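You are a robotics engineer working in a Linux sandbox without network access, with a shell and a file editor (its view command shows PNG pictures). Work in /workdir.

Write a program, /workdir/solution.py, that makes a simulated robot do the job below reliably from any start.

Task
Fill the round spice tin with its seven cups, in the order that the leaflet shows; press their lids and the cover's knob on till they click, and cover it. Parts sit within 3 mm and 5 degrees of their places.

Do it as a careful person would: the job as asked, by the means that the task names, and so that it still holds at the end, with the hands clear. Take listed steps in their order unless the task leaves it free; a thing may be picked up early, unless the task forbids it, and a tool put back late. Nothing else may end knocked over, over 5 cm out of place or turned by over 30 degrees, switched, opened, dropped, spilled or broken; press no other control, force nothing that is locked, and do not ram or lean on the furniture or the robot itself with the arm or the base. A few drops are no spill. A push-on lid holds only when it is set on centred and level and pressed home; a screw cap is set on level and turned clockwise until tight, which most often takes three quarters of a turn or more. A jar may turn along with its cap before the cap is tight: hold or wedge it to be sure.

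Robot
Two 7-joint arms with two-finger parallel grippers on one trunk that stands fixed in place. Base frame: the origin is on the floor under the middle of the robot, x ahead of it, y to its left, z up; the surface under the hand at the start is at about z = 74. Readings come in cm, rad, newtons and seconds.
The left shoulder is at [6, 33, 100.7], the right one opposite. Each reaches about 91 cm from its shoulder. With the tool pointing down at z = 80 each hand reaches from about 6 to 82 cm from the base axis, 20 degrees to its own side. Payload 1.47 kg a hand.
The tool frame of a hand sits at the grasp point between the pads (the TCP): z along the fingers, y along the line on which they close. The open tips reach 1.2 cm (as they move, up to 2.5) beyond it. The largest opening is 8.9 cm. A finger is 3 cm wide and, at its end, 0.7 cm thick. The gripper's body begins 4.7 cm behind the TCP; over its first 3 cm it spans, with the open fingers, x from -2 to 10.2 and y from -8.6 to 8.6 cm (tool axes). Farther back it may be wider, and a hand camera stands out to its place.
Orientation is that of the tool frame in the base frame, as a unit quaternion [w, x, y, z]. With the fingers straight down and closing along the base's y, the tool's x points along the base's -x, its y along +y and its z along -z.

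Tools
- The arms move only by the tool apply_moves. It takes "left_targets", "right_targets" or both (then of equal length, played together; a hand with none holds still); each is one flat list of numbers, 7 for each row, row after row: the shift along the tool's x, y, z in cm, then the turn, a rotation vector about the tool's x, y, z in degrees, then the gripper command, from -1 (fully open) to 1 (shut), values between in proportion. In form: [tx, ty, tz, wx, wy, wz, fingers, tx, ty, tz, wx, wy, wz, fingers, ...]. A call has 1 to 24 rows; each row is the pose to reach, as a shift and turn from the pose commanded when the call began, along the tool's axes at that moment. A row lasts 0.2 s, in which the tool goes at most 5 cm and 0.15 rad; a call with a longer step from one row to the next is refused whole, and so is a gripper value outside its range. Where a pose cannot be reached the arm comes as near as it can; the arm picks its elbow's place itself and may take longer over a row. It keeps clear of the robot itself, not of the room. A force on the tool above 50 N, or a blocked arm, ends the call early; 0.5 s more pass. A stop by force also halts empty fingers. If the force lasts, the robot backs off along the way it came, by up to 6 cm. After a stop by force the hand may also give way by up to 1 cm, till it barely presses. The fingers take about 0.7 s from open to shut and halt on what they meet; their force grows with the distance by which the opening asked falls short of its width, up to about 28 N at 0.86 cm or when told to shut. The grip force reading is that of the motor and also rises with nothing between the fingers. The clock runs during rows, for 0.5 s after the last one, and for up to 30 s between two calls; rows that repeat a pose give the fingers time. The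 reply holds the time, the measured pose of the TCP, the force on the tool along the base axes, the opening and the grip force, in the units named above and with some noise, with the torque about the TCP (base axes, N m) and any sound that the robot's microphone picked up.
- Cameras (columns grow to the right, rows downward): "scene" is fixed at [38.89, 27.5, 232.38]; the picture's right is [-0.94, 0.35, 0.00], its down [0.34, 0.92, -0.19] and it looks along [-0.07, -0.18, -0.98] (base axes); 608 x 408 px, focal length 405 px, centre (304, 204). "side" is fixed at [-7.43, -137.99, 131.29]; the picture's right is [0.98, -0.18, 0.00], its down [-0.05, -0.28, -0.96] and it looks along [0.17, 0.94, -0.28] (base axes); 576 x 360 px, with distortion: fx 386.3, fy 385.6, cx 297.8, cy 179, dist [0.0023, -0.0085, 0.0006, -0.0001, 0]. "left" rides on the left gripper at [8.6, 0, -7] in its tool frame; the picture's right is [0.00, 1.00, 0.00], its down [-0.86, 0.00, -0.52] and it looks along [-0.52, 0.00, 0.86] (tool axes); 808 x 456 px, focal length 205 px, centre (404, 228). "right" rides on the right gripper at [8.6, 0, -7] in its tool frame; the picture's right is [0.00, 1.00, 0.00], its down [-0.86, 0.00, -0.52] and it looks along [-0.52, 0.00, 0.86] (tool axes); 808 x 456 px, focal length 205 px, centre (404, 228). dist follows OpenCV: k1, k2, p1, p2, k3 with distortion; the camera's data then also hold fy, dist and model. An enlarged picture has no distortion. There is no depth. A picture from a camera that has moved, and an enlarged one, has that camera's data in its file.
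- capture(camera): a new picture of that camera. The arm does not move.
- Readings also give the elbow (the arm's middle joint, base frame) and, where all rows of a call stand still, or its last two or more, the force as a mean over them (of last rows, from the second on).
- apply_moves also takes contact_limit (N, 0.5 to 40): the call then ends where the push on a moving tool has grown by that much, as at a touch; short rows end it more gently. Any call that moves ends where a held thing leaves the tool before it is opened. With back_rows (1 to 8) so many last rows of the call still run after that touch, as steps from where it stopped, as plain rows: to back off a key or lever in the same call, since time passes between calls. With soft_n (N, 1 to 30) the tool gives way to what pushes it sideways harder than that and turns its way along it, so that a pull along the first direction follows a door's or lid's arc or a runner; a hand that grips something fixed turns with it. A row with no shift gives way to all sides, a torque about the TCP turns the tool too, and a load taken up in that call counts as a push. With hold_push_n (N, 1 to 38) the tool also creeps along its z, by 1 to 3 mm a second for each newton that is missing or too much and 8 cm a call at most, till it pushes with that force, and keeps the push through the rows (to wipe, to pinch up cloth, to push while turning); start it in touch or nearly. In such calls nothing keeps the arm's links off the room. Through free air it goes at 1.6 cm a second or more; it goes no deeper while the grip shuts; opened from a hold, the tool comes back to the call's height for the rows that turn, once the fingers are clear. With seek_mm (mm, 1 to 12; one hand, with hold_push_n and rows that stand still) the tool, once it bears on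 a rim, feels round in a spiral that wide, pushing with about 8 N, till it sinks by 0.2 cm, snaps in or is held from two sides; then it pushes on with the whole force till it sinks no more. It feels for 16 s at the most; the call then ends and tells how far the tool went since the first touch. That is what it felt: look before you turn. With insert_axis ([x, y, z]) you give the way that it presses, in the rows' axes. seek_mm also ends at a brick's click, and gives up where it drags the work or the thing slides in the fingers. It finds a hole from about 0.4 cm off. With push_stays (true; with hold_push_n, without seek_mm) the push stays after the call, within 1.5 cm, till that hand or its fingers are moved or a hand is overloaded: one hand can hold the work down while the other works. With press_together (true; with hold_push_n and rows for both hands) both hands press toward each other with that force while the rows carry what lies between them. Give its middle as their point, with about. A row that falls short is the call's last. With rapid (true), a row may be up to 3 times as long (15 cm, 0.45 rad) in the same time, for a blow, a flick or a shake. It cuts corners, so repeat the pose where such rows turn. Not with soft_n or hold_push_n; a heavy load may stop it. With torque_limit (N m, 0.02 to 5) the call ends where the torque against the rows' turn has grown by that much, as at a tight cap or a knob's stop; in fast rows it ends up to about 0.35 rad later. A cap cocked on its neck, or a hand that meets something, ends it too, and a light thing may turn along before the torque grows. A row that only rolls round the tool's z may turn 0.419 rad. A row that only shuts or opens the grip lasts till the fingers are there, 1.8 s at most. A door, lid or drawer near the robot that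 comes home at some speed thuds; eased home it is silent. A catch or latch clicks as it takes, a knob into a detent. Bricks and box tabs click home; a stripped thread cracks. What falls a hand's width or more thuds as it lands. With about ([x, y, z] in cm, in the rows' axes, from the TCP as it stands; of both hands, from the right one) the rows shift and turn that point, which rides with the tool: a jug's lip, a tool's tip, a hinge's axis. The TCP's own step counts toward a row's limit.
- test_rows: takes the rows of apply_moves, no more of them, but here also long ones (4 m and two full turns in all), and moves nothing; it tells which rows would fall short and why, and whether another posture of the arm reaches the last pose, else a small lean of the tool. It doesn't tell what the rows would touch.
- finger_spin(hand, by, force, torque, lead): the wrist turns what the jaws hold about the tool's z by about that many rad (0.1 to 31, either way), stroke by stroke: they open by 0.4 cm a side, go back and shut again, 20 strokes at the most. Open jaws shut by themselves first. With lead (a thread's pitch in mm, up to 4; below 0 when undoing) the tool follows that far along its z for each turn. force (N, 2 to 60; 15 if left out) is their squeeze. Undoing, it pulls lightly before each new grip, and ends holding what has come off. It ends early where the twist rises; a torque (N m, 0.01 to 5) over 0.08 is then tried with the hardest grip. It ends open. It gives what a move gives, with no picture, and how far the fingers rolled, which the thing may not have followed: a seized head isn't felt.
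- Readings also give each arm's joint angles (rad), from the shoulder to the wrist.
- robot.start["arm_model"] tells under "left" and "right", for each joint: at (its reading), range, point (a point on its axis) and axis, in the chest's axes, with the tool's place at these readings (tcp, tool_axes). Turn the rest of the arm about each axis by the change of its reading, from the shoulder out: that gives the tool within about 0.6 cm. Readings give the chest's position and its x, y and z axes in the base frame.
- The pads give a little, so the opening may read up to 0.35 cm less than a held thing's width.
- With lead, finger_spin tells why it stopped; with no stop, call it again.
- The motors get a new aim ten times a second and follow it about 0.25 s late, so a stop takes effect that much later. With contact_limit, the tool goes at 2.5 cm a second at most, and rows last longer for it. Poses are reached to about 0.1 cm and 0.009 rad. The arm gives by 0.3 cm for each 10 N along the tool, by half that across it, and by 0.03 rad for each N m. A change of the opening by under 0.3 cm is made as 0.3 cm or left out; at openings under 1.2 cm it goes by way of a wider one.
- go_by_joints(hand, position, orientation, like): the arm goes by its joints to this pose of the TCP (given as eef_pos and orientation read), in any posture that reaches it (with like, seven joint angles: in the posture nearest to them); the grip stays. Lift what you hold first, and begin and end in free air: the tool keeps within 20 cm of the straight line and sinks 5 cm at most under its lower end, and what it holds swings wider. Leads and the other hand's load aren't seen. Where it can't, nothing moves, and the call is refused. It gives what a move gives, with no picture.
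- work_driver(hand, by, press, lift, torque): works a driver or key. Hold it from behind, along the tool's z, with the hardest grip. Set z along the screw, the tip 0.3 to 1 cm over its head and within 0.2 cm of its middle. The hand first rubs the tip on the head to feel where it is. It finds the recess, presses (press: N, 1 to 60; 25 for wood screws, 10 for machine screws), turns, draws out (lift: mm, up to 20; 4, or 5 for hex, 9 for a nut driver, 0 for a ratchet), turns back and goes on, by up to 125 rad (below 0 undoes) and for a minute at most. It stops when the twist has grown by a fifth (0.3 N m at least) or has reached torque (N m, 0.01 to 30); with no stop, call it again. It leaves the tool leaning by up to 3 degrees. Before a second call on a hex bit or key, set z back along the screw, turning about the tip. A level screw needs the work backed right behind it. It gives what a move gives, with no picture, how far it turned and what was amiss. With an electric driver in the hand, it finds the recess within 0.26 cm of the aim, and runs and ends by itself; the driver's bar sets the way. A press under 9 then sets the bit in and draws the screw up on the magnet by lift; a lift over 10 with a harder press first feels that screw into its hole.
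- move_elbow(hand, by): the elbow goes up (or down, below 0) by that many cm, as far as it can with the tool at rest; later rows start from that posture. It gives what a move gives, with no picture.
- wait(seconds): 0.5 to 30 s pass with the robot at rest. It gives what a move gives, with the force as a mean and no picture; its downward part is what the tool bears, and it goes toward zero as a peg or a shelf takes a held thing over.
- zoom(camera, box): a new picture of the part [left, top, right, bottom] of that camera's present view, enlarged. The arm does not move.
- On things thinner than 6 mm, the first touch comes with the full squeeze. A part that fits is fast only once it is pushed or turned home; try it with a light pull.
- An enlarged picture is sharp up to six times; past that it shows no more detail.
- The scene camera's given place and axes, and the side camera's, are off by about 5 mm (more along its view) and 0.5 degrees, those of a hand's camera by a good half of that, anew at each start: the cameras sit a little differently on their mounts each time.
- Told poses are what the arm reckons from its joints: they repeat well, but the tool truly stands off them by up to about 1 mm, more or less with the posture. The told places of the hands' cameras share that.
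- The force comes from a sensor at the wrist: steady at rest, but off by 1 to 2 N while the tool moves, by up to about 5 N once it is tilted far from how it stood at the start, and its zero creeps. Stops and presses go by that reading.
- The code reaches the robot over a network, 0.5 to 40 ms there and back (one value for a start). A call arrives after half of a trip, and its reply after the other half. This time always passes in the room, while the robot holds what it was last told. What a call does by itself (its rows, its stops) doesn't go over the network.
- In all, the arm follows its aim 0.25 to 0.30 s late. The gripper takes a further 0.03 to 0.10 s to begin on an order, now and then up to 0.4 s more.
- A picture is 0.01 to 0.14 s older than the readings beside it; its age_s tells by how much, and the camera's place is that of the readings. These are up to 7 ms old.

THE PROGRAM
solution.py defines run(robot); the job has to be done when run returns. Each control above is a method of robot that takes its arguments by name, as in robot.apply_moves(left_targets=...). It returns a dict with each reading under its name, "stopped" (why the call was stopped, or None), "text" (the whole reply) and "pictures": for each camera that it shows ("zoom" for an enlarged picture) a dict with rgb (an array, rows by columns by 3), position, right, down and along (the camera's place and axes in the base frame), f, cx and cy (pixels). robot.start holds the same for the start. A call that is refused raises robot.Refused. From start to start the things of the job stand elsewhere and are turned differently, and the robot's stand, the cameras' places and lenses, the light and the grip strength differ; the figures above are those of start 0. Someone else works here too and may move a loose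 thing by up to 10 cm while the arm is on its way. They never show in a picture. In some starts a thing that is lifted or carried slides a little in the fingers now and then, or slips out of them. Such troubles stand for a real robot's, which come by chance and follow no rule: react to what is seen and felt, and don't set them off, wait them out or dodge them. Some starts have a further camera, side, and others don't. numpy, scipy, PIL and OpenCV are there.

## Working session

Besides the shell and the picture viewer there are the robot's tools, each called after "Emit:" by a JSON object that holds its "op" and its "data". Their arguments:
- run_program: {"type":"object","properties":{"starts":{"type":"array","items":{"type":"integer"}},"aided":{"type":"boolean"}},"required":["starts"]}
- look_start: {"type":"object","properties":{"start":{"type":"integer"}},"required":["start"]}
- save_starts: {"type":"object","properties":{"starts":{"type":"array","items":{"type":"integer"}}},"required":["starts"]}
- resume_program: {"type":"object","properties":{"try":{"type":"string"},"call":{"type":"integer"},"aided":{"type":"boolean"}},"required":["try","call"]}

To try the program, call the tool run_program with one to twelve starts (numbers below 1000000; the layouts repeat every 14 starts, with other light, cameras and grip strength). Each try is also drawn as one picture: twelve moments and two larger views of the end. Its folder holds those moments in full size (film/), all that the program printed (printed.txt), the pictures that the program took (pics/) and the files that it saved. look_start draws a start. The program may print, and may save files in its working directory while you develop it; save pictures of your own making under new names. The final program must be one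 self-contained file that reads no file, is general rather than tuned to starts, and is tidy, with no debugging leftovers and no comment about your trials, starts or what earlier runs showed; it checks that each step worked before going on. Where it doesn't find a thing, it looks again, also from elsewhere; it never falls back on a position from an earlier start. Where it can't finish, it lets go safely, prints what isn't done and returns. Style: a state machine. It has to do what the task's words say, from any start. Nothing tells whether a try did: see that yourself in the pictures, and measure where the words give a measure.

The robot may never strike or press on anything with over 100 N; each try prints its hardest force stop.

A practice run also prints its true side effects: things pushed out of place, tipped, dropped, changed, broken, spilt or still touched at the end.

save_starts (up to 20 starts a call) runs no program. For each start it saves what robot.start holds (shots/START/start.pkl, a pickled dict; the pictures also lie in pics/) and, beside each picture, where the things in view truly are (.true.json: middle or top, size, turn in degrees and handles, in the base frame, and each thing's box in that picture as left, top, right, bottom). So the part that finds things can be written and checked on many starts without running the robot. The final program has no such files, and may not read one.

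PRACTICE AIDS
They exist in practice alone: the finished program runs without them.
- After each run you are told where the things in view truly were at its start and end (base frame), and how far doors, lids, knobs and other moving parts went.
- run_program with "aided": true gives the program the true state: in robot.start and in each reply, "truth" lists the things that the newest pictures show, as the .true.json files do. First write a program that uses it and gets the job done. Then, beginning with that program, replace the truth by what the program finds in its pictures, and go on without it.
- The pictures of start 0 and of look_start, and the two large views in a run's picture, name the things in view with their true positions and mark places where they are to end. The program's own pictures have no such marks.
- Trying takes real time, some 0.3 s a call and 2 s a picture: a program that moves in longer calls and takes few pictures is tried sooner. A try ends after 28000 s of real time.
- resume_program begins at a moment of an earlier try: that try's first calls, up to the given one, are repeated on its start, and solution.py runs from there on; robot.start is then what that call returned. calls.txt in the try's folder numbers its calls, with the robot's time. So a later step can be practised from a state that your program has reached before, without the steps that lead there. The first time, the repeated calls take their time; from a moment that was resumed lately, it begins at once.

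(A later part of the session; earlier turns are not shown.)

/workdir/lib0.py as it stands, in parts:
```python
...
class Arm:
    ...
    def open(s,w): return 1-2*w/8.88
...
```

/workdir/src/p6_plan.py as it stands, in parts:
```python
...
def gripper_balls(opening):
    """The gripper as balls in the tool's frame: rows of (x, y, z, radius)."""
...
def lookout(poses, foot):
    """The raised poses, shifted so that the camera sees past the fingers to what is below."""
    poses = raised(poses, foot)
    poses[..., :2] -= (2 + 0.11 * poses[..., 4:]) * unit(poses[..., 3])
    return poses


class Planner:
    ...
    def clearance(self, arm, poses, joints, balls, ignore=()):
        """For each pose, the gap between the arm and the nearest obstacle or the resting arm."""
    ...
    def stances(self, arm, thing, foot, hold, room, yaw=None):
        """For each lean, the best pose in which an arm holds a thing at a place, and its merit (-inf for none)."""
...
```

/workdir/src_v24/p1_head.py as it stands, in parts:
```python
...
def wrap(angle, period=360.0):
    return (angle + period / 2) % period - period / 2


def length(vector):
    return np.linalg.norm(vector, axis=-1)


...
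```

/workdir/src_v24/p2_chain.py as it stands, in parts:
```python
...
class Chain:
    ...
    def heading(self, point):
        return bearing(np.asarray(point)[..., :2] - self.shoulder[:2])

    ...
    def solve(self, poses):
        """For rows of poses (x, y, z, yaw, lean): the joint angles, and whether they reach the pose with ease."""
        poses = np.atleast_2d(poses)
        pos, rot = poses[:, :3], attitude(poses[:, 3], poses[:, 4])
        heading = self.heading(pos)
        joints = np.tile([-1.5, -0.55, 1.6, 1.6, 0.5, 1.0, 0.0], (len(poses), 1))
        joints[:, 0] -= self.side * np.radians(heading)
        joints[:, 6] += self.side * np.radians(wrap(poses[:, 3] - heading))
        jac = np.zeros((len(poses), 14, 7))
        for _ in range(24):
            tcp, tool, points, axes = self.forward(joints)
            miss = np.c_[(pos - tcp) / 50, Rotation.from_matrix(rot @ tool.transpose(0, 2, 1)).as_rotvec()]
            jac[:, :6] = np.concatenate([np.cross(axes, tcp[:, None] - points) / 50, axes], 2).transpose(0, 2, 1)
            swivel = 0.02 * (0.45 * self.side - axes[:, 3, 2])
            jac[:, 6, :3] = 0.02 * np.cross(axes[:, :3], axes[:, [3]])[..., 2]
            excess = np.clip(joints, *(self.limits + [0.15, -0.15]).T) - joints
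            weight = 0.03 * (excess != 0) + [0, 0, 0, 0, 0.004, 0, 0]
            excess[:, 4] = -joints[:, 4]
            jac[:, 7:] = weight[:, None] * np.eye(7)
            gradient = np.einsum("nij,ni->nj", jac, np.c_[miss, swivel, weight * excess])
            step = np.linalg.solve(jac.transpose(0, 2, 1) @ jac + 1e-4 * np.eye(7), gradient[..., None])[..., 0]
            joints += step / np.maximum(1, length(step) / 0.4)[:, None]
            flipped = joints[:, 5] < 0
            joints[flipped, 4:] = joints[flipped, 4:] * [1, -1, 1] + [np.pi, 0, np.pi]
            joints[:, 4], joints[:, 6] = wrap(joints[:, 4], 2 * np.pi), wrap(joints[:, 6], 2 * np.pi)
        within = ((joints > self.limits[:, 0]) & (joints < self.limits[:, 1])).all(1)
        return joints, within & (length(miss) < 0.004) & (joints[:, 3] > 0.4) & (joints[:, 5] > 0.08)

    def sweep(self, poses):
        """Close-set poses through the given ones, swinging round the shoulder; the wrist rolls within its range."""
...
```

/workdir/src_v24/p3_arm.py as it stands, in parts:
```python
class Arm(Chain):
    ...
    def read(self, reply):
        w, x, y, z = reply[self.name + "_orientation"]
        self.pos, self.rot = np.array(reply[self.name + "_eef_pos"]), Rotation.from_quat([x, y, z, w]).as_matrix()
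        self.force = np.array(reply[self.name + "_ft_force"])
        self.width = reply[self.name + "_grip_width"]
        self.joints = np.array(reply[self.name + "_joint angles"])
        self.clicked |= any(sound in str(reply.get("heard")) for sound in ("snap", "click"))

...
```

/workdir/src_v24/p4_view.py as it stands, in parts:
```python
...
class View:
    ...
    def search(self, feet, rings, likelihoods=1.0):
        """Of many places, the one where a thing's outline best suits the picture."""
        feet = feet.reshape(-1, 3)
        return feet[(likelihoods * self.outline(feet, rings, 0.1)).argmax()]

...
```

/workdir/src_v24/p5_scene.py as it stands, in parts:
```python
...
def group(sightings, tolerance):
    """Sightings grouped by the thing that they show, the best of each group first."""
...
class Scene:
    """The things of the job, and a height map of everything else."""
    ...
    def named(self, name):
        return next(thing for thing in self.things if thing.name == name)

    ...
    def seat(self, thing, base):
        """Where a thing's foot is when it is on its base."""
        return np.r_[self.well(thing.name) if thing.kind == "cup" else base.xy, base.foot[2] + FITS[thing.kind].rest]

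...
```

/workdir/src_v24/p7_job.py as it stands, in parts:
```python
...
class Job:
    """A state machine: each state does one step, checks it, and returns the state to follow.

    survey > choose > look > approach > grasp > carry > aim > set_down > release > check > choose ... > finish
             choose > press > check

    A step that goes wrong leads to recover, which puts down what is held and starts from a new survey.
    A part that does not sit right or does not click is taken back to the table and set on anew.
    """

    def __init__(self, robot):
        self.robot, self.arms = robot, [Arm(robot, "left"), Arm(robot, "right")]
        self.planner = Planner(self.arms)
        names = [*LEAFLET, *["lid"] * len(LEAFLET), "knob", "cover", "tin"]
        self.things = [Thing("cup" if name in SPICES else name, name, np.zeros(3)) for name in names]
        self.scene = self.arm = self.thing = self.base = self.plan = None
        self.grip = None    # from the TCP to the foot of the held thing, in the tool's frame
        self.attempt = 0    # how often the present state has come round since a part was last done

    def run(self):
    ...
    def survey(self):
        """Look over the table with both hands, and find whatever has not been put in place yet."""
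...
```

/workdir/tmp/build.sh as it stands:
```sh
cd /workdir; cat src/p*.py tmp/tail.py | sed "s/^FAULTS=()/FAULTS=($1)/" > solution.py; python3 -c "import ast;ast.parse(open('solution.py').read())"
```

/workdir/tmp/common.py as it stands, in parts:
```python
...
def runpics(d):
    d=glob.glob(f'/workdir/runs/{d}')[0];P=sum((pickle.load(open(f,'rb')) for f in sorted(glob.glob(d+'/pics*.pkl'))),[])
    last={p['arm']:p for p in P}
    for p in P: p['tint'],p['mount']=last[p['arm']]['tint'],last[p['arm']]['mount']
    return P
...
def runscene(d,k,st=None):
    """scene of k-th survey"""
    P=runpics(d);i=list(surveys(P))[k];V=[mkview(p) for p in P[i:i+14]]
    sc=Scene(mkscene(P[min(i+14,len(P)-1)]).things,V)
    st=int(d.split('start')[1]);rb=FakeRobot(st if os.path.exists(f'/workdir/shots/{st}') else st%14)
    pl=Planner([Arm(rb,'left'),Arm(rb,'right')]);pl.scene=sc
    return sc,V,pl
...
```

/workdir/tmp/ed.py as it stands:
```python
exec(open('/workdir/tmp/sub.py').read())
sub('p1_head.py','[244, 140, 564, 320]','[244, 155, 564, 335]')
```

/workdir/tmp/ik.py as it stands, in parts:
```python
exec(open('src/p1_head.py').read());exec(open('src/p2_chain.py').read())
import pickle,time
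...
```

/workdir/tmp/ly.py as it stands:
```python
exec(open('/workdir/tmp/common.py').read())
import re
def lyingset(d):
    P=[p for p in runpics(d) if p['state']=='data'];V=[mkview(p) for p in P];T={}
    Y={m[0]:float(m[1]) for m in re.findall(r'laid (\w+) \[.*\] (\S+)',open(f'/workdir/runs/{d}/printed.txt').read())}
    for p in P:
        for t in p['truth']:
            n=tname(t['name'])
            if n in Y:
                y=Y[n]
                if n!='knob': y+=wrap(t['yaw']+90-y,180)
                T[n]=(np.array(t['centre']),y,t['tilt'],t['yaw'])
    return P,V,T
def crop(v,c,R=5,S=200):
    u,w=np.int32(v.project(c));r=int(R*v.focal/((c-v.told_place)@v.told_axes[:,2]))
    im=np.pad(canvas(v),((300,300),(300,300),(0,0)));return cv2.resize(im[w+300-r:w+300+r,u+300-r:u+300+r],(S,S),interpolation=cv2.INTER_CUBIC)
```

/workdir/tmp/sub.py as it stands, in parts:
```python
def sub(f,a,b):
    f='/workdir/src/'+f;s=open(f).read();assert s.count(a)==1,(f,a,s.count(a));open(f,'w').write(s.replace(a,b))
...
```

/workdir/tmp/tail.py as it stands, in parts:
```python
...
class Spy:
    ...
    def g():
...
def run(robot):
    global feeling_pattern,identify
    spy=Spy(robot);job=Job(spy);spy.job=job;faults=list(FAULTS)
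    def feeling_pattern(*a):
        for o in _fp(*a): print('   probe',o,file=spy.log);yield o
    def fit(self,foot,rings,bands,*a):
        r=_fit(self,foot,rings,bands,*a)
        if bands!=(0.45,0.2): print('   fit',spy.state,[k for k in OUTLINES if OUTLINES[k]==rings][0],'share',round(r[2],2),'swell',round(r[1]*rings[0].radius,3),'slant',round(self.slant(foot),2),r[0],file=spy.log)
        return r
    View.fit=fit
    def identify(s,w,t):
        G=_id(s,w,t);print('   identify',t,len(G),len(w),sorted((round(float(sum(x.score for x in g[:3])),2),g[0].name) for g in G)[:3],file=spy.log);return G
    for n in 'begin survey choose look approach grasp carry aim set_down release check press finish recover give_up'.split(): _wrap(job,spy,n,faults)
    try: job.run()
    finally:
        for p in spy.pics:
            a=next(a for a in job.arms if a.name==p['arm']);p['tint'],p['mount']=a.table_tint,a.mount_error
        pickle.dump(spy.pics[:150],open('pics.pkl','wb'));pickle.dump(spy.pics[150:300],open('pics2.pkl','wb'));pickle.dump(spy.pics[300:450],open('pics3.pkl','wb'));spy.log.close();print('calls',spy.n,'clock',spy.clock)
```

```bash
cd /workdir && cat > tmp/m2.py <<'EOF'
exec(open('/workdir/tmp/common.py').read())
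sc,V,pl=runscene('020_start208',0)
t=sc.named('mustard');t.tipped=True
a=pl.arms[1]
for spot in ([40,0,74.],[32.5,7.5,74]):
    spot=np.array(spot);t.foot=spot
    P,M=pl.stances(a,t,spot,t.hold,2.)
    print(P[-1],M[-1],wrap(P[-1][3]-a.heading(spot)))
    s=lookout(P[-1],spot)
    for vias in ([],[s*[1,1,1,1,.5]+[0,0,8,0,0]],[s*[1,1,1,1,0]+[0,0,8,0,0]],[s*[1,1,1,1,0]+[0,0,2,0,0]]):
        poses=a.sweep([s,*vias,a.rest_pose]);j,r=a.solve(poses);g=pl.clearance(a,poses,j,gripper_balls(5.2))
        print(len(vias),r.astype(int),abs(np.diff(j,axis=0)).max(),g[0],g.min(),j[:,3].max())
        if len(vias)==0: print(j[:8])
EOF
OMP_NUM_THREADS=1 python3 tmp/m2.py
```

```text
[40.1  -1.89 76.96 93.14 55.  ] 1.4834794456056086 49.0
0 [1 1 1 1 1 1 1 1 1 1 1 1 1 1 1 1 1 1 1 1 1 1 1] 1.0253370006660223 7.426018199164438 0.6999999523162841 2.823529170254883
[[-0.26  0.03  0.45  2.54  1.3   0.99 -2.44]
 [-1.28 -0.44  1.4   2.58  1.51  1.34 -2.43]
 [-1.1  -0.47  1.21  2.63  1.5   1.28 -2.35]
 [-0.94 -0.51  1.04  2.68  1.47  1.23 -2.27]
 [-0.81 -0.56  0.91  2.72  1.44  1.18 -2.17]
 [-0.7  -0.62  0.81  2.75  1.39  1.14 -2.06]
 [-0.62 -0.68  0.72  2.78  1.33  1.1  -1.94]
 [-0.56 -0.75  0.66  2.8   1.26  1.07 -1.82]]
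1 [1 1 1 1 1 1 1 1 1 1 1 1 1 1 1 1 1 1 1 1 1 1 1 1 1 1 1] 1.0586959910745248 7.426018199164438 0.6999999523162841 2.5721338149570494
1 [1 1 1 1 1 1 1 1 1 1 1 1 1 1 1 1 1 1 1 1 1 1 1 1 1 1 1 1 1 1 1] 1.0706269942161708 7.426018199164438 0.6999999523162841 2.540210420945965
1 [1 1 1 1 1 1 1 1 1 1 1 1 1 1 1 1 1 1 1 1 1 1 1 1 1 1 1 1 1 1 1 1] 1.0996941000117064 7.426018199164438 0.6999999523162841 2.540210420945965
[ 33.02   5.67  76.96 105.79  55.  ] 1.526489742783178 49.0
0 [1 1 1 1 1 1 1 1 1 1 1 1 1 1 1 1 1 1 1 1 1 1 1 1 1 1 1] 1.4990273672640007 8.267089628412558 0.6999999523162841 2.8097180875046597
[[ 0.36  0.05  0.07  2.51  1.32  0.99 -2.43]
 [-1.14 -0.44  1.48  2.55  1.52  1.34 -2.43]
 [-0.98 -0.45  1.31  2.59  1.51  1.29 -2.37]
 [-0.85 -0.48  1.16  2.63  1.49  1.24 -2.3 ]
 [-0.72 -0.51  1.03  2.67  1.47  1.2  -2.22]
 [-0.62 -0.56  0.92  2.7   1.44  1.16 -2.14]
 [-0.54 -0.6   0.83  2.73  1.4   1.12 -2.05]
 [-0.48 -0.66  0.76  2.75  1.35  1.09 -1.95]]
1 [1 1 1 1 1 1 1 1 1 1 1 1 1 1 1 1 1 1 1 1 1 1 1 1 1 1 1 1 1 1 1] 1.4972714822715099 8.267089628412558 0.6999999523162841 2.5602681948768913
1 [1 1 1 1 1 1 1 1 1 1 1 1 1 1 1 1 1 1 1 1 1 1 1 1 1 1 1 1 1 1 1 1 1 1 1] 1.5094901610085405 8.267089628412558 0.6999999523162841 2.5110121254625044
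1 [1 1 1 1 1 1 1 1 1 1 1 1 1 1 1 1 1 1 1 1 1 1 1 1 1 1 1 1 1 1 1 1 1 1 1 1] 0.7875090424139437 8.267089628412558 0.6999999523162841 2.5146976078936123
```

```bash
cd /workdir && grep -h 'go_by' runs/020_*/log.txt runs/02[12]_*/log.txt | python3 -c "
import sys,re,numpy as np
Q=np.array([[float(x) for x in re.search(r' q \[(.*?)\]',l).group(1).split()] for l in sys.stdin])
np.set_printoptions(precision=2,suppress=True);print(len(Q));print(np.percentile(Q,[0,0.3,1,5,50,95,99,99.7,100],axis=0))
print(Q[Q[:,1]>-0.15][::12])
"
```

```text
3025
[[-2.9  -1.2   0.5   0.6  -0.5   0.1  -2.5 ]
 [-2.8  -1.1   0.5   0.8   0.2   0.3  -2.5 ]
 [-2.7  -1.1   0.5   1.    0.3   0.5  -2.5 ]
 [-2.4  -1.1   0.5   1.3   0.4   0.7  -2.4 ]
 [-1.3  -0.6   1.4   2.    0.5   1.2  -0.4 ]
 [-0.7  -0.4   2.5   2.4   0.7   1.8   0.2 ]
 [-0.5  -0.4   2.5   2.6   1.6   1.8   0.8 ]
 [-0.3  -0.4   2.6   2.7   1.89  1.8   1.19]
 [-0.1  -0.4   2.6   2.9   2.    2.    1.9 ]]
[]
```

```bash
cd /workdir && cat > tmp/e.py <<'EOF'
exec(open('/workdir/tmp/sub.py').read())
sub('p2_chain.py','''        return joints, within & (length(miss) < 0.004) & (joints[:, 3] > 0.4) & (joints[:, 5] > 0.08)
''','''        bent = (joints[:, 1] < -0.25) & (joints[:, 3] > 0.4) & (joints[:, 5] > 0.08)
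        return joints, within & bent & (length(miss) < 0.004)
''')
sub('p7_job.py','''             choose > press > check

    A step that goes wrong leads to recover, which puts down what is held and starts from a new survey.
    A part that does not sit right or does not click is taken back to the table and set on anew.
''','''             choose > press > check
             choose > look > approach > grasp > carry > put_aside > check
             choose > straddle > grasp > carry > put_aside > survey

    A step that goes wrong leads to recover, which puts down what is held and starts from a new survey.
    A part is put aside on the table if it has to change hands, does not sit right or does not click,
    and to stand it up if it has tipped over.
''')
EOF
python3 tmp/e.py && sed -i "s/'begin survey choose look approach grasp/'begin survey choose look approach straddle put_aside grasp/" tmp/tail.py && OMP_NUM_THREADS=1 OPENBLAS_NUM_THREADS=1 timeout 570 python3 tmp/m1.py | cut -c1-200 | head -24
```

```text
192 fail 12 direct 132
208 cardamom [ 83.16 -21.05] -129: [r -180 25>25 r2.0 [42.5 -7.5]] q[1.45 2.57 2.69] [r 0 -25>48 r2.0 [35.  -7.5]] q[2.48 2.74 2.84] ROUTE 5s
211 urad [ 35.1  -16.58] -98: [r 0 -32>48 r2.0 [40.  0.]] q[2.81 2.81 2.72] ROUTE 1s
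211 cumin [ 43.39 -27.09] 177: [r 0 -18>55 r2.0 [ 75.  -27.5]] q[2.81 2.82 2.61] ROUTE 2s
```

```bash
cd /workdir && sh tmp/build.sh && awk 'length>120' src/p*.py
```

```text
(no output)
```

Emit:
{"op": "run_program", "data": {"starts": [304,305]}}

```text
start 304: the program ran to its end; ended at 969 s after 662 calls; force stops 0; side effects: none; picture: runs/025_start304/film.png
truly, at the start (base frame, cm): turmeric cup middle [69.7, -7.2, 76.0], turned 59.0 degrees; chilli powder cup middle [78.2, 10.2, 76.0], turned 96.0 degrees; urad dal cup middle [37.8, -13.4, 76.0], turned -29.0 degrees; mustard seed cup middle [48.3, 13.5, 76.0], turned -30.0 degrees; masoor dal cup middle [80.9, -12.8, 76.0], turned -126.0 degrees; cardamom cup middle [66.5, 1.9, 76.0], turned 92.0 degrees; cumin cup middle [47.1, 5.0, 76.0], turned -14.0 degrees; big steel cover middle [74.2, 40.9, 75.2], turned 85.0 degrees; window cup lid middle [58.2, 56.2, 75.0], turned -147.0 degrees; window cup lid middle [57.9, 37.3, 75.0], turned 111.0 degrees; window cup lid middle [46.1, 41.7, 75.0], turned -24.0 degrees; window cup lid middle [51.3, -14.1, 75.0], turned -47.0 degrees; window cup lid middle [72.4, -15.8, 75.0], turned -162.0 degrees; window cup lid middle [73.7, 2.0, 75.0], turned 93.0 degrees; window cup lid middle [49.8, -4.8, 75.0], turned 29.0 degrees; black cover knob middle [57.2, 2.6, 75.4], turned 109.0 degrees
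truly, at the end (base frame, cm): turmeric cup middle [63.3, 18.0, 76.4], turned 77.0 degrees; chilli powder cup middle [63.0, 11.8, 76.4], turned 24.0 degrees; urad dal cup middle [68.4, 14.7, 76.4], turned -18.0 degrees; mustard seed cup middle [68.7, 20.7, 76.4], turned 19.0 degrees; masoor dal cup middle [63.6, 24.0, 76.4], turned 35.0 degrees; cardamom cup middle [58.0, 21.5, 76.4], turned 79.0 degrees; cumin cup middle [57.8, 15.2, 76.4], turned 36.0 degrees; big steel cover middle [63.2, 18.0, 80.8], turned 64.0 degrees; window cup lid middle [63.6, 24.0, 78.7], turned -75.0 degrees; window cup lid middle [68.4, 14.7, 78.7], turned 88.0 degrees; window cup lid middle [57.8, 15.2, 78.7], turned -56.0 degrees; window cup lid middle [63.0, 11.8, 78.7], turned -42.0 degrees; window cup lid middle [58.0, 21.5, 78.7], turned -130.0 degrees; window cup lid middle [63.3, 18.0, 78.7], turned 103.0 degrees; window cup lid middle [68.7, 20.7, 78.7], turned 67.0 degrees; black cover knob middle [63.2, 18.0, 82.3], turned 154.0 degrees
[call 265] In grasp: the left arm was stopped in row 5 (left hand): the held thing left the tool.
The tin is filled and covered.
calls 662 clock 968.5

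start 305: the program ran to its end; ended at 1117 s after 738 calls; force stops 0; side effects: none; picture: runs/025_start305/film.png
truly, at the start (base frame, cm): turmeric cup middle [74.2, -26.1, 76.0], turned 177.0 degrees; chilli powder cup middle [67.0, -7.0, 76.0], turned 80.0 degrees; urad dal cup middle [31.8, 6.9, 76.0], turned -16.0 degrees; mustard seed cup middle [42.8, 8.8, 76.0], turned -119.0 degrees; masoor dal cup middle [62.4, -24.8, 76.0], turned -81.0 degrees; cardamom cup middle [59.2, -13.1, 76.0], turned -178.0 degrees; cumin cup middle [39.4, -4.1, 76.0], turned 10.0 degrees; big steel cover middle [68.4, 33.4, 75.2], turned 89.0 degrees; window cup lid middle [49.9, 29.2, 75.0], turned -65.0 degrees; window cup lid middle [42.7, 38.0, 75.0], turned -84.0 degrees; window cup lid middle [43.9, 18.0, 75.0], turned 11.0 degrees; window cup lid middle [45.1, -16.3, 75.0], turned 11.0 degrees; window cup lid middle [82.5, -21.2, 75.0], turned -82.0 degrees; window cup lid middle [75.1, 0.5, 75.0], turned 88.0 degrees; window cup lid middle [67.6, -17.5, 75.0], turned -85.0 degrees; black cover knob middle [75.3, -16.7, 75.4], turned -120.0 degrees
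truly, at the end (base frame, cm): turmeric cup middle [60.4, 8.6, 76.4], turned -151.0 degrees; chilli powder cup middle [60.0, 2.4, 76.4], turned 108.0 degrees; urad dal cup middle [65.6, 5.3, 76.4], turned -16.0 degrees; mustard seed cup middle [65.8, 11.4, 76.4], turned -53.0 degrees; masoor dal cup middle [60.6, 14.7, 76.4], turned 0.0 degrees; cardamom cup middle [55.2, 11.8, 76.4], turned 179.0 degrees; cumin cup middle [55.0, 5.7, 76.4], turned -13.0 degrees; big steel cover middle [60.4, 8.6, 80.8], turned 65.0 degrees; window cup lid middle [65.6, 5.3, 78.7], turned -88.0 degrees; window cup lid middle [60.6, 14.7, 78.7], turned -111.0 degrees; window cup lid middle [60.0, 2.4, 78.7], turned 3.0 degrees; window cup lid middle [55.0, 5.7, 78.7], turned 26.0 degrees; window cup lid middle [55.2, 11.8, 78.7], turned -48.0 degrees; window cup lid middle [60.4, 8.6, 78.7], turned 96.0 degrees; window cup lid middle [65.8, 11.4, 78.8], turned -63.0 degrees; black cover knob middle [60.4, 8.6, 82.3], turned -130.0 degrees
[call 139] In grasp: the right arm was stopped in row 5 (right hand): the held thing left the tool.
The tin is filled and covered.
calls 738 clock 1116.8
```

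```bash
cd /workdir && for s in 304 305; do echo == $s; awk '/!!/{f=1} f&&c<75{print; c++}' runs/025_start$s/log.txt | grep -v 'go_by\|zoom' | cut -c1-150; grep -c straddle runs/025_start$s/log.txt; grep -n 'put_aside' runs/025_start$s/log.txt; done
```

```text
== 304
!! the left arm was stopped in row 5 (left hand): the held thing left the tool
== recover lid [49.86 -4.72 74.  ]
266 413.4 apply l [49.85, -4.68, 87.03] f [0.0, 0.1, 0.1] tq [-0.01, -0.01, -0.01] w 0.59 q    
== survey lid [49.86 -4.72 74.  ]
269 418.6 apply l [49.98, 17.99, 112.03] f [0.1, -0.1, 0.0] tq [0.04, -0.01, 0.0] w 8.89 q    
290 441.2 apply r [49.97, -18.0, 112.05] f [-0.4, 0.7, 0.2] tq [-0.12, -0.07, 0.0] w 8.89 q    
   identify 0.7 10 10 [(2.61, 'lid'), (2.67, 'cover'), (2.87, 'tin')]
   fit survey tin share 0.61 swell 0.049 slant 0.22 [63.22 17.97 74.  ]
== choose lid [73.77  2.04 74.  ]
== look lid [73.77  2.04 74.  ]
   fit look lid share 1.64 swell 0.009 slant 0.16 [73.7   2.03 74.  ]
== approach lid [73.7   2.03 74.  ]
314 472.4 apply l [73.5, 2.13, 87.34] f [-0.3, 0.1, 0.2] tq [-0.02, -0.04, 0.0] w 2.69 q    
315 477.4 apply l [73.48, 2.09, 80.76] f [0.0, 0.0, 0.2] tq [0.01, 0.0, 0.0] w 2.62 q    
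   fit approach lid share 1.43 swell -0.018 slant 0.44 [73.7   2.05 74.  ]
317 478.1 apply l [73.56, 2.17, 80.83] f [0.0, 0.0, 0.1] tq [0.01, -0.01, 0.0] w 2.69 q    
318 482.9 apply l [73.5, 2.16, 77.86] f [-0.2, 0.0, 0.1] tq [0.01, -0.05, 0.0] w 2.62 q    
   fit approach lid share 0.93 swell -0.01 slant 0.55 [73.69  2.04 74.  ]
320 483.6 apply l [73.49, 2.19, 77.83] f [-0.1, 0.1, 0.1] tq [-0.01, -0.03, 0.0] w 2.62 q    
== grasp lid [73.69  2.04 74.  ]
321 484.6 apply l [73.49, 2.19, 77.83] f [0.0, 0.1, 0.1] tq [-0.01, -0.01, -0.01] w 1.29 q    
322 486.1 apply l [73.5, 2.18, 87.27] f [0.1, 0.2, -0.4] tq [-0.01, 0.0, -0.01] w 1.29 q    
== carry lid [73.69  2.04 74.  ]
== aim lid [73.69  2.04 74.  ]
   fit aim cup share 0.85 swell -0.052 slant 0.16 [63.23 17.99 74.4 ]
0
327:== put_aside masoor [ 81.04 -12.73  74.  ]
== 305
!! the right arm was stopped in row 5 (right hand): the held thing left the tool
== recover chilli [66.93 -7.   74.  ]
140 216.9 apply r [66.95, -7.05, 87.5] f [0.3, 0.6, -0.1] tq [-0.08, 0.04, 0.0] w 0.59 q    
== survey chilli [66.93 -7.   74.  ]
147 227.7 apply l [50.0, 17.97, 111.96] f [-0.3, 0.0, -0.1] tq [-0.01, -0.05, 0.0] w 8.87 q    
168 251.5 apply r [50.03, -17.97, 112.0] f [0.3, 0.9, -0.5] tq [-0.13, 0.04, 0.0] w 8.87 q    
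   identify 0.7 14 14 [(2.46, 'cumin'), (2.66, 'cover'), (2.71, 'chilli')]
0
```

```bash
cd /workdir && grep -c snap runs/025_start305/log.txt; grep -n 'snap' runs/025_start305/log.txt | cut -c1-120; cat runs/023_start304/printed.txt | head -5; sed -n 294,303p runs/023_start304/calls.txt | cut -c1-200; cat runs/023_start305/printed.txt | head -5;  sed -n 261,270p runs/023_start305/calls.txt| cut -c1-200; cat tmp/n1.py
```

```text
8
547:392 602.5 apply l [60.47, 8.52, 82.17] f [-3.3, 1.0, 16.3] tq [0.01, -0.05, 0.0] w 0.0 q   snap 
616:440 674.0 apply l [65.84, 11.29, 82.3] f [-0.7, 0.6, 5.6] tq [-0.08, -0.08, 0.0] w 0.0 q   snap 
678:481 733.6 apply l [65.75, 5.32, 82.16] f [-2.8, 1.6, 18.4] tq [-0.01, 0.01, -0.01] w 0.0 q   snap 
740:522 793.7 apply l [60.2, 2.31, 82.16] f [-3.2, 1.5, 19.1] tq [-0.02, -0.03, 0.0] w 0.0 q   snap 
810:571 868.4 apply l [55.17, 5.56, 82.15] f [-4.9, 0.9, 18.4] tq [-0.04, 0.02, 0.01] w 0.0 q   snap 
882:622 943.6 apply l [55.34, 11.68, 82.18] f [-4.1, 2.2, 18.8] tq [0.01, 0.01, 0.0] w 0.0 q   snap 
942:661 1000.8 apply l [60.73, 14.52, 82.17] f [-3.7, 1.4, 12.6] tq [-0.03, -0.04, 0.0] w 0.0 q   snap 
1008:706 1071.2 apply l [68.39, 33.37, 80.49] f [-4.9, -1.0, 23.1] tq [-0.1, 0.21, 0.01] w 0.0 q   snap 
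In grasp: the left arm was stopped in row 5 (left hand): the held thing left the tool.
In grasp: the left arm was stopped in row 5 (left hand): the held thing left the tool.
In survey: cannot find the masoor.
In survey: cannot find the masoor.
In survey: cannot find the masoor.
294 441.3 s apply_moves
295 441.3 s zoom
296 442.1 s apply_moves
297 443.5 s apply_moves
298 444.8 s apply_moves
299 446.1 s apply_moves
300 446.8 s apply_moves
301 449.2 s go_by_joints
302 450.5 s go_by_joints
303 451.8 s apply_moves
In approach: the turmeric is not to be seen where it was.
In grasp: the right arm was stopped in row 4 (right hand): the held thing left the tool.
In survey: cannot find the masoor.
In survey: cannot find the masoor.
In survey: cannot find the masoor.
261 417.5 s apply_moves
262 417.5 s zoom
263 418.3 s apply_moves
264 419.8 s apply_moves
265 421.0 s apply_moves
266 422.4 s apply_moves
267 423.1 s apply_moves
268 424.9 s go_by_joints
269 426.4 s go_by_joints
270 427.6 s go_by_joints
exec(open('/workdir/tmp/ly.py').read())
PROF={'cup':[(2.3,-2,2)],'knob':[(1.4,-0.6,0.75),(1.03,-1.9,0)]}
def realset(s,xy,yaw):
    P=plainpics(f'023_start{s}');arms={}
    V=[]
    for p in P[:14]+P[-24:]:
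        a=arms.setdefault(p['position'][1]>0,FA());a.pos=np.array([0,0,300.]);a.rot=np.eye(3);a.width=8.8;a.mount_error=np.zeros(7)
        p=dict(p,rgb=cv2.imread(p['file'])[...,::-1]);v=View(p,a);v.rgb=p['rgb'];v.fingers[:]=0;V.append(v)
    for i in (*range(7),*range(14,21),*range(28,33)): V[i].arm=arms[True]
    for i in (*range(7,14),*range(21,28),*range(33,38)): V[i].arm=arms[False]
    for a in arms.values(): a.table_tint=table_tint([v for v in V[:14] if v.arm is a])
    S=[s for v in V[:14] for s in v.sightings(['cup','lid'])]
    for tol in (1.6,.5): calibrate(list(arms.values()),identify(S,[*LEAFLET,*['lid']*7],tol))
    return None,V[14:],{'masoor':(np.r_[xy,76.3],yaw,90,0)}
def sets():
    for s in (202,203,205,208): yield s,lyingset(f'024_start{s}')
    yield 304,realset(304,(47.6,.1),-62)
    yield 305,realset(305,(61.8,-20.2),99)
def score(kind,V,mode,cell=0.15):
    R=PROF[kind][0][0];grid=level_grid([25,-45],[95,60],cell,TABLE);yaws=np.arange(0,360 if kind=='knob' else 180,5)
    S=np.zeros((len(yaws),*grid.shape[:2]),np.float32)
    off=level_grid([-27.,-27],[27.5,27.5],1,0)[...,:2]*cell
    if mode==0: ims=[np.float32(np.clip(v.tints[...,0]-v.arm.table_tint[0],-1,.6))*(1 if kind=='cup' else -1) for v in V]
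    elif kind=='cup': ims=[np.float32(np.clip(v.tints[...,0]-v.arm.table_tint[0],-.2,.5)) for v in V]
    else: ims=[np.float32(likeness(v.tints-v.arm.table_tint,'black')) for v in V]
    for h in (0,.45,.7,.9):
        pts=grid+R*(1+h)*UP;sh=[v.shows(pts) for v in V]
        C=np.float32(sum(v.sample(pts,im)*s for v,im,s in zip(V,ims,sh))/(sum(sh)+.1))
        for i,y in enumerate(yaws):
            al,rad=off@unit(y),np.hypot(off@unit(y+90),h*R)
            d=np.min([np.maximum(rad-r,np.maximum(a-al,al-b)) for r,a,b in PROF[kind]],0)
            k=-d*np.exp(-(d/.3)**2);k=np.where(k>0,k/k[k>0].sum(),-k/k[k<0].sum())
            S[i]+=cv2.filter2D(C,-1,np.float32(k))/4
    return grid,yaws,S
if __name__=='__main__':
  for s,(P,V,T) in sets():
    for kind in ('cup','knob'):
        for mode in (0,1):
            if kind=='knob' and 'knob' not in T: continue
            g,yaws,S=score(kind,V,mode);M=S.max(0);pk=np.argwhere(M==cv2.dilate(M,np.ones((31,31))));pk=sorted(map(tuple,pk),key=lambda p:-M[p])
            o=[]
            for p in pk[:(len(T)+2 if kind=='cup' else 3)]:
                n=min(T,key=lambda n:length((T[n][0]-g[p])[:2]));e=length((T[n][0]-g[p])[:2]);i=S[:,p[0],p[1]].argmax()
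                loc=S[:,max(p[0]-12,0):p[0]+12,max(p[1]-12,0):p[1]+12].max((1,2));alt=loc[abs(wrap(yaws-yaws[i],180 if kind=='cup' else 360))>40].max()
                o.append(f'{M[p]:.3f}'+(f'/{alt:.3f} {n[:4]} {e:.1f} {wrap(yaws[i]-T[n][1],180 if kind=="cup" else 360):.0f}' if e<3 else f' {g[p][:2].round()}'))
            print(s,kind,mode,' | '.join(o))
```

```bash
cd /workdir && sed -n 536,550p runs/025_start305/log.txt | cut -c1-140; echo ...; sed -n 585,625p runs/025_start305/log.txt | cut -c1-140; ls runs/025_start305 | head -20
```

```text
382 586.6 go_by l [58.47, 9.43, 85.92] f [-0.8, 0.4, -0.2] tq [-0.07, -0.12, 0.0] w 1.84 q [-2.  -0.6  2.3  1.7  0.6  1.  -0.4]   
383 zoom left [107, 0, 701, 335]
   fit press lid share 2.0 swell -0.026 slant 0.44 [60.37  8.56 77.85]
384 588.7 apply l [60.33, 8.6, 85.94] f [-0.7, 0.2, 0.2] tq [-0.05, -0.1, 0.0] w 0.0 q    
385 591.3 apply l [60.34, 8.57, 83.11] f [-0.3, 0.5, 0.6] tq [-0.08, -0.05, 0.0] w 0.0 q    
386 592.6 apply l [60.34, 8.56, 83.14] f [-0.3, 0.4, 0.4] tq [-0.07, -0.05, 0.0] w 0.0 q    
387 595.2 apply l [60.41, 8.55, 82.32] f [-0.6, 0.2, 0.6] tq [-0.04, -0.1, 0.01] w 0.0 q  stopped in row 10 (left hand): the force on the to
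388 596.4 apply l [60.43, 8.54, 82.32] f [-1.0, 0.2, 0.9] tq [-0.05, -0.13, 0.01] w 0.0 q  stopped in row 3 (left hand): the force on the to
389 597.8 apply l [60.45, 8.53, 82.31] f [-1.4, 0.2, 4.8] tq [0.0, -0.08, 0.01] w 0.0 q    
390 599.4 apply l [60.48, 8.51, 82.29] f [-2.6, 0.6, 9.6] tq [-0.02, -0.05, 0.0] w 0.0 q    
391 600.9 apply l [60.5, 8.49, 82.28] f [-3.0, 0.6, 13.5] tq [0.02, -0.04, 0.0] w 0.0 q    
392 602.5 apply l [60.47, 8.52, 82.17] f [-3.3, 1.0, 16.3] tq [0.01, -0.05, 0.0] w 0.0 q   snap 
393 604.1 apply l [60.36, 8.51, 82.5] f [-0.4, 0.1, -0.2] tq [-0.03, -0.07, 0.0] w 0.0 q    
394 605.2 apply l [60.38, 8.56, 87.28] f [-0.8, 0.2, -0.3] tq [-0.04, -0.13, 0.0] w 0.0 q    
395 606.2 apply l [58.47, 9.4, 86.09] f [-0.2, 0.0, -0.2] tq [-0.01, -0.02, 0.01] w 4.0 q    
...
== set_down lid [ 67.56 -17.52  74.  ]
417 637.4 apply r [65.45, 11.21, 87.36] f [0.2, 0.5, -1.1] tq [-0.05, 0.0, -0.01] w 1.28 q    
418 641.2 apply r [65.47, 11.16, 82.73] f [0.2, 0.8, -1.4] tq [-0.08, -0.01, -0.01] w 1.28 q    
   probe [0. 0.]
419 642.0 apply r [65.4, 11.26, 82.61] f [0.1, 0.4, -1.1] tq [-0.03, -0.03, -0.02] w 1.28 q    
420 645.5 apply r [65.46, 11.29, 81.62] f [0.6, 0.8, -0.2] tq [-0.09, 0.06, 0.0] w 1.28 q  stopped in row 13 (right hand): the force on the 
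421 647.0 apply r [65.47, 11.27, 81.62] f [0.8, 0.7, -0.2] tq [-0.07, 0.07, 0.0] w 1.28 q  stopped in row 5 (right hand): the force on the t
== release lid [ 67.56 -17.52  74.  ]
422 648.4 apply r [65.46, 11.27, 81.63] f [0.3, 0.6, -0.7] tq [-0.06, 0.02, -0.01] w 1.84 q    
423 649.5 apply r [65.39, 11.17, 87.16] f [0.3, 0.4, -1.2] tq [-0.03, 0.01, 0.0] w 1.84 q    
424 650.6 apply r [62.84, 9.25, 87.26] f [0.4, 0.8, -1.4] tq [-0.07, 0.01, -0.02] w 1.84 q    
== check lid [65.65 11.42 77.85]
425 zoom right [107, 0, 701, 335]
   fit check lid share 1.92 swell -0.047 slant 0.19 [65.66 11.4  77.85]
== choose lid [65.66 11.4  77.85]
== press lid [65.66 11.4  77.85]
426 652.9 go_by r [58.53, -4.9, 91.67] f [0.1, 1.1, -0.9] tq [-0.13, -0.01, -0.02] w 1.84 q [-1.8 -0.5  2.2  1.8  0.6  1.  -0.4]   
427 654.7 go_by r [50.07, -18.5, 96.73] f [0.5, 0.3, -1.1] tq [-0.06, 0.05, 0.0] w 1.84 q [-1.1 -0.5  1.3  2.1  0.6  1.1 -0.4]   
428 656.1 go_by r [38.89, -28.2, 101.75] f [-0.1, 1.0, -0.4] tq [-0.13, 0.0, -0.01] w 1.84 q [-0.8 -0.7  0.7  2.4  0.5  1.4 -0.5]   
429 657.5 go_by r [27.98, -33.05, 106.06] f [0.7, 0.8, -0.4] tq [-0.12, 0.1, 0.0] w 1.84 q [-1.  -1.1  0.5  2.4  0.4  1.8 -0.6]   
430 658.9 go_by l [41.59, 28.65, 98.97] f [-0.6, 0.4, 0.2] tq [-0.06, -0.1, 0.01] w 4.0 q [-0.8 -0.6  0.8  2.3  0.4  1.3 -0.4]   
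431 660.7 go_by l [52.45, 22.37, 93.0] f [-0.4, 0.9, 0.3] tq [-0.12, -0.07, 0.0] w 4.0 q [-1.6 -0.4  1.7  2.1  0.5  1.1 -0.4]   
432 662.2 go_by l [62.24, 13.72, 86.91] f [-0.9, 0.5, 0.1] tq [-0.09, -0.15, 0.0] w 4.0 q [-2.2 -0.7  2.3  1.6  0.5  1.1 -0.3]   
433 663.1 go_by l [63.81, 12.01, 85.98] f [-0.5, 0.1, 0.2] tq [-0.03, -0.09, 0.0] w 4.0 q [-2.2 -0.8  2.3  1.5  0.6  1.1 -0.3]   
434 zoom left [107, 0, 701, 335]
   fit press lid share 1.99 swell -0.039 slant 0.44 [65.79 11.32 77.85]
435 665.2 apply l [65.76, 11.37, 85.97] f [-0.5, 0.0, 0.0] tq [-0.01, -0.09, 0.0] w 0.0 q    
436 667.7 apply l [65.75, 11.29, 83.05] f [-0.8, 0.4, 0.3] tq [-0.07, -0.13, 0.01] w 0.0 q    
437 669.1 apply l [65.78, 11.3, 83.1] f [-0.7, 0.2, 0.2] tq [-0.03, -0.12, 0.0] w 0.0 q    
438 671.4 apply l [65.8, 11.32, 82.34] f [-0.8, 0.5, 0.8] tq [-0.06, -0.11, 0.01] w 0.0 q  stopped in row 9 (left hand): the force on the to
439 672.6 apply l [65.81, 11.31, 82.34] f [-0.7, 0.4, 0.8] tq [-0.06, -0.11, 0.01] w 0.0 q  stopped in row 3 (left hand): the force on the t
440 674.0 apply l [65.84, 11.29, 82.3] f [-0.7, 0.6, 5.6] tq [-0.08, -0.08, 0.0] w 0.0 q   snap 
441 675.0 apply l [65.78, 11.31, 82.49] f [-0.6, 0.6, -0.3] tq [-0.09, -0.1, 0.01] w 0.0 q    
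442 676.1 apply l [65.71, 11.3, 87.29] f [-0.6, 0.6, 0.3] tq [-0.1, -0.09, 0.0] w 0.0 q    
443 677.3 apply l [63.85, 12.04, 86.0] f [-0.7, 0.5, 0.1] tq [-0.08, -0.12, 0.0] w 4.0 q    
== check lid [65.79 11.32 77.7 ]
444 zoom left [107, 0, 701, 335]
   fit check lid share 2.0 swell -0.019 slant 0.43 [65.71 11.35 77.7 ]
== choose lid [65.71 11.35 77.7 ]
== look lid [49.89 29.14 74.  ]
445 680.7 go_by l [53.25, 25.1, 86.77] f [-0.7, 0.3, 0.1] tq [-0.06, -0.11, 0.0] w 4.0 q [-1.8 -0.5  1.9  2.1  0.6  0.9 -0.4]   
calls.txt
film
film.png
log.txt
pics
pics.pkl
pics2.pkl
pics3.pkl
printed.txt
solution.py
```

```bash
cd /workdir && cat > tmp/q.py <<'EOF'
import glob,re,numpy as np
rows=[]
for f in sorted(glob.glob('runs/*/log.txt')):
    st=None;seq=[]
    for l in open(f):
        if l.startswith('=='): st=l.split()[1:3];seq=[];continue
        m=re.match(r'(\d+) [\d.]+ apply . \[(.*?)\] f \[(.*?)\]',l)
        if not m: continue
        z=float(m.group(2).split(',')[2]);fz=float(m.group(3).split(',')[2]);seq.append((z,fz,'stopped' in l))
        if 'snap' in l or 'click' in l:
            t=[s for s in seq if s[2]]
            rows.append((f.split('/')[1],int(m.group(1)),st,round(t[-1][0]-z,2) if t else None,fz,seq[-2][1] if len(seq)>1 else None))
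from itertools import groupby
for k,g in groupby(rows,key=lambda r:r[0]):
    g=list(g);print(k,' '.join(f"{'' if r[2] and r[2][0]=='press' else r[2] and r[2][0]}{r[3]}/{r[4]:.0f}" for r in g))
EOF
python3 tmp/q.py | tail -48
```

```text
013_start9 0.15/18 0.19/23
014_start0 0.12/29
014_start3 0.14/30
015_start0 0.16/18 0.17/16 0.17/15 0.11/14 0.14/12 0.13/13 0.15/15 0.12/27
015_start1 0.15/14 0.17/20 0.12/12 0.16/14 0.19/24 0.14/21 0.13/11 0.11/16
015_start13 0.14/15 0.14/20 0.14/19 0.14/14 0.15/15 0.16/11 0.17/22 0.12/24
015_start2 0.14/17 0.14/18 0.13/12 0.15/20 0.16/18 0.12/15 0.15/18 0.13/26
015_start4 0.13/12 0.14/19 0.14/24 0.13/11 0.13/18 0.17/22 0.13/13 0.12/28
015_start6 0.13/17 0.12/16 0.12/12 0.1/13 0.1/10 0.17/20 0.16/19 0.11/19
016_start101 0.14/12 0.15/12 0.14/22 0.15/16 0.14/19 0.15/13 0.14/22 0.11/26
016_start103 0.13/4 0.15/20 0.13/12 0.14/13 0.15/19 0.17/19 0.11/14 0.11/32
016_start105 0.15/20 0.14/22 0.12/12 0.16/12 0.12/13 0.15/10 0.13/21 0.1/28
016_start106 0.11/12 0.13/17 0.12/11 0.14/15 0.16/15 0.14/15 0.14/18 0.13/33
016_start107 0.14/13 0.16/19 0.14/16 0.16/25 0.13/15 0.18/24 0.12/13 0.11/19
016_start108 0.17/13 0.17/23 0.14/16 0.14/19 0.15/10 0.15/20 0.18/17 0.13/25
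016_start109 0.11/15 0.14/19 0.14/22 0.14/15 0.14/13 0.14/14 0.13/17 0.16/31
016_start110 0.11/12 0.15/16 0.15/14 0.16/22 0.13/5 0.16/24 0.11/12 0.14/23
019_start3 0.16/18 0.12/16 0.15/23 0.12/5 0.14/12 0.15/16 0.14/19 0.11/30
019_start9 0.17/20 0.15/20 0.16/20 0.14/22 0.13/20 0.16/16 0.14/13 0.12/31
020_start200 0.15/16 0.17/19 0.15/24 0.14/19 0.12/23 0.13/15
020_start201 0.13/16 0.17/22 0.14/12 0.12/12 0.16/14 0.16/21 0.14/14 0.12/20
020_start202 0.17/22 0.14/12 0.15/20 0.14/9 0.19/26 0.17/16 0.17/22 0.14/20
020_start203 0.15/13 0.14/18 0.15/14 0.12/11 0.14/17 0.19/24 0.16/16 0.12/26
020_start204 0.16/21 0.13/20 0.14/16 0.18/24 0.17/18 0.14/19 0.16/19 0.1/21
020_start205 0.12/14 0.16/16 0.17/19 0.16/16 0.14/18 0.13/16 0.13/17 0.09/24
020_start206 0.12/17 0.15/19 0.14/23 0.14/17 0.15/14 0.12/15 0.14/20 0.16/18
020_start207 0.17/15 0.15/21 0.11/11 0.12/12 0.08/9 0.17/19 0.12/17 0.12/26
020_start208 0.15/20 0.13/15 0.13/10 0.13/16 0.12/14 0.17/14 0.14/12 0.12/20
020_start209 0.14/18 0.16/13 0.16/16 0.16/21 0.15/19 0.14/16 0.17/19 0.12/18
020_start210 0.16/19 0.17/16 0.16/21 0.16/14 0.16/18 0.13/13 0.14/18 0.14/30
020_start211 0.15/13 0.15/22 0.14/12 0.15/11 0.13/18 0.16/21 0.14/13 0.13/28
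022_start2 0.15/12 0.15/16 0.13/22 0.14/19 0.15/19 0.14/19 0.12/17 0.1/28
022_start200 0.14/20 0.14/16 0.13/24 0.15/19 0.15/18 0.12/15 0.15/13 0.13/31
025_start304 0.12/18 0.15/11 0.17/18 0.16/12 0.16/19 0.14/14 0.14/12 0.12/24
025_start305 0.15/16 0.04/6 0.16/18 0.14/19 0.15/18 0.13/19 0.14/13 0.13/23
```

```bash
cd /workdir && python3 tmp/q.py | tr ' ' '\n' | grep -c / ; cat > solution.py <<'EOF'
def run(robot):
    s=robot.start
    print(s['left_eef_pos'],s['left_ft_force'],s.get('heard'))
    def lids(r): print([(t['centre'],t.get('foot_top_z'),{k:v for k,v in t.items() if 'tilt' in k or 'lean' in k}) for t in r.get('truth') or [] if abs(t['centre'][0]-65.8)<1.5 and abs(t['centre'][1]-11.4)<1.5 or abs(t['centre'][0]-60.4)<1.5 and abs(t['centre'][1]-8.6)<1.5])
    lids(robot.capture(camera='left'))
    import numpy as np
    from scipy.spatial.transform import Rotation
    w,x,y,z=s['left_orientation'];R=Rotation.from_quat([x,y,z,w]).as_matrix()
    d=np.array([0,0,-1.])@R
    for i in range(5):
        r=robot.apply_moves(left_targets=sum(([*(d*k),0,0,0,1] for k in (.1,.2,.3,.3,.3)),[]))
        print(r['left_eef_pos'],r['left_ft_force'],r.get('heard'))
    lids(robot.capture(camera='left'))
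    r=robot.apply_moves(left_targets=sum(([*(-d*k),0,0,0,1] for k in (1,2,4,6,8)),[]))
    lids(robot.capture(camera='left'))
EOF
```

```text
258
```

Emit:
{"op": "resume_program", "data": {"try": "025_start305", "call": 440, "aided": true}}

```text
start 305: the program ran to its end; ended at 684 s after 9 calls; force stops 0; side effects: none; picture: runs/026_start305/film.png
truly, at the start (base frame, cm): turmeric cup middle [74.2, -26.1, 76.0], turned 177.0 degrees; chilli powder cup middle [67.0, -7.0, 76.0], turned 80.0 degrees; urad dal cup middle [31.8, 6.9, 76.0], turned -16.0 degrees; mustard seed cup middle [42.8, 8.8, 76.0], turned -119.0 degrees; masoor dal cup middle [62.4, -24.8, 76.0], turned -81.0 degrees; cardamom cup middle [59.2, -13.1, 76.0], turned -178.0 degrees; cumin cup middle [39.4, -4.1, 76.0], turned 10.0 degrees; big steel cover middle [68.4, 33.4, 75.2], turned 89.0 degrees; window cup lid middle [49.9, 29.2, 75.0], turned -65.0 degrees; window cup lid middle [42.7, 38.0, 75.0], turned -84.0 degrees; window cup lid middle [43.9, 18.0, 75.0], turned 11.0 degrees; window cup lid middle [45.1, -16.3, 75.0], turned 11.0 degrees; window cup lid middle [82.5, -21.2, 75.0], turned -82.0 degrees; window cup lid middle [75.1, 0.5, 75.0], turned 88.0 degrees; window cup lid middle [67.6, -17.5, 75.0], turned -85.0 degrees; black cover knob middle [75.3, -16.7, 75.4], turned -120.0 degrees
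truly, at the end (base frame, cm): turmeric cup middle [60.3, 8.6, 76.4], turned -152.0 degrees; chilli powder cup middle [60.0, 2.3, 76.4], turned 107.0 degrees; urad dal cup middle [65.6, 5.4, 76.4], turned -16.0 degrees; mustard seed cup middle [65.8, 11.5, 76.4], turned -53.0 degrees; masoor dal cup middle [60.6, 14.7, 76.4], turned 1.0 degrees; cardamom cup middle [55.2, 11.8, 76.4], turned 179.0 degrees; cumin cup middle [55.0, 5.7, 76.4], turned -13.0 degrees; big steel cover middle [68.4, 33.4, 75.2], turned 89.0 degrees; window cup lid middle [49.9, 29.2, 75.0], turned -65.0 degrees; window cup lid middle [42.7, 38.0, 75.0], turned -84.0 degrees; window cup lid middle [43.9, 18.0, 75.0], turned 11.0 degrees; window cup lid middle [45.1, -16.3, 75.0], turned 11.0 degrees; window cup lid middle [82.5, -21.2, 75.0], turned -82.0 degrees; window cup lid middle [60.3, 8.6, 78.7], turned 95.0 degrees; window cup lid middle [65.8, 11.5, 78.8], turned -63.0 degrees; black cover knob middle [75.3, -16.7, 75.4], turned -120.0 degrees
[65.86, 11.29, 82.29] [-0.7, 0.6, 5.6] snap
[([60.3, 8.6, 76.4], [74.4, 78.4], {'tilt': 0}), ([65.8, 11.4, 76.4], [74.4, 78.4], {'tilt': 0}), ([60.3, 8.6, 78.7], [77.7, 79.7], {'tilt': 0}), ([65.8, 11.4, 78.8], [77.8, 79.8], {'tilt': 0})]
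[65.87, 11.28, 82.28] [-2.1, 1.1, 9.7] None
[65.96, 11.28, 82.31] [-3.9, 1.2, 13.9] None
[66.0, 11.28, 82.3] [-4.7, 1.4, 17.8] None
[66.02, 11.26, 82.28] [-5.1, 1.5, 21.8] None
[66.12, 11.24, 82.29] [-6.9, 1.8, 26.0] None
[([60.3, 8.6, 76.4], [74.4, 78.4], {'tilt': 0}), ([66.0, 11.4, 76.4], [74.4, 78.4], {'tilt': 0}), ([60.3, 8.6, 78.7], [77.7, 79.7], {'tilt': 0}), ([66.1, 11.4, 78.8], [77.8, 79.8], {'tilt': 0})]
[([60.3, 8.6, 76.4], [74.4, 78.4], {'tilt': 0}), ([65.8, 11.5, 76.4], [74.4, 78.4], {'tilt': 0}), ([60.3, 8.6, 78.7], [77.7, 79.7], {'tilt': 0}), ([65.8, 11.5, 78.8], [77.8, 79.8], {'tilt': 0})]
```

```bash
cd /workdir && sed -i 's/^    try: job.run()$/    if "prepare" in globals(): prepare(job)\n    try: job.run()/' tmp/tail.py && cat > tmp/mkres.py <<'EOF'
# builds a test rig that starts the job in the middle of an earlier try
exec(open('/workdir/tmp/common.py').read())
import base64,zlib
d,seated,fallen,arm=sys.argv[1],int(sys.argv[2]),sys.argv[3],sys.argv[4]
sc,V,pl=runscene(d,0);P=runpics(d)
data=dict(bare=np.float16(sc.bare),room=np.float16(np.minimum(sc.room,30)),things=[t.foot for t in sc.things],yaw=sc.tin.yaw,arms={p['arm']:(p['mount'],p['tint']) for p in P})
blob=base64.b64encode(zlib.compress(pickle.dumps(data))).decode()
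os.system('sh /workdir/tmp/build.sh')
open('/workdir/solution.py','a').write(f'''
PATIENCE={sys.argv[5] if len(sys.argv)>5 else 10}
def prepare(job):
    import base64,zlib
    D=pickle.loads(zlib.decompress(base64.b64decode("{blob}")))
    sc=Scene.__new__(Scene);sc.things=job.things;sc.tin,sc.cover=sc.named('tin'),sc.named('cover');sc.bare=np.float32(D['bare']);sc.room=np.float32(D['room'])
    for t,f in zip(job.things,D['things']): t.foot=f
    sc.tin.yaw=D['yaw']
    for t in job.things[:{seated}]: t.base=sc.tin;t.seated=True;t.foot=sc.seat(t,sc.tin)
    for a in job.arms: a.mount_error,a.table_tint=D['arms'][a.name];a.yaw,a.lean=round(a.yaw),round(a.lean)
    job.scene=job.planner.scene=sc;job.arm=job.arms[{int(arm=='r')}]
    job.thing=sc.named("{fallen}");job.grip=np.zeros(3) if {seated} else None;job.begin=job.recover
''')
print(len(blob))
EOF
python3 tmp/mkres.py 025_start304 6 masoor l
```

```text
364376
```

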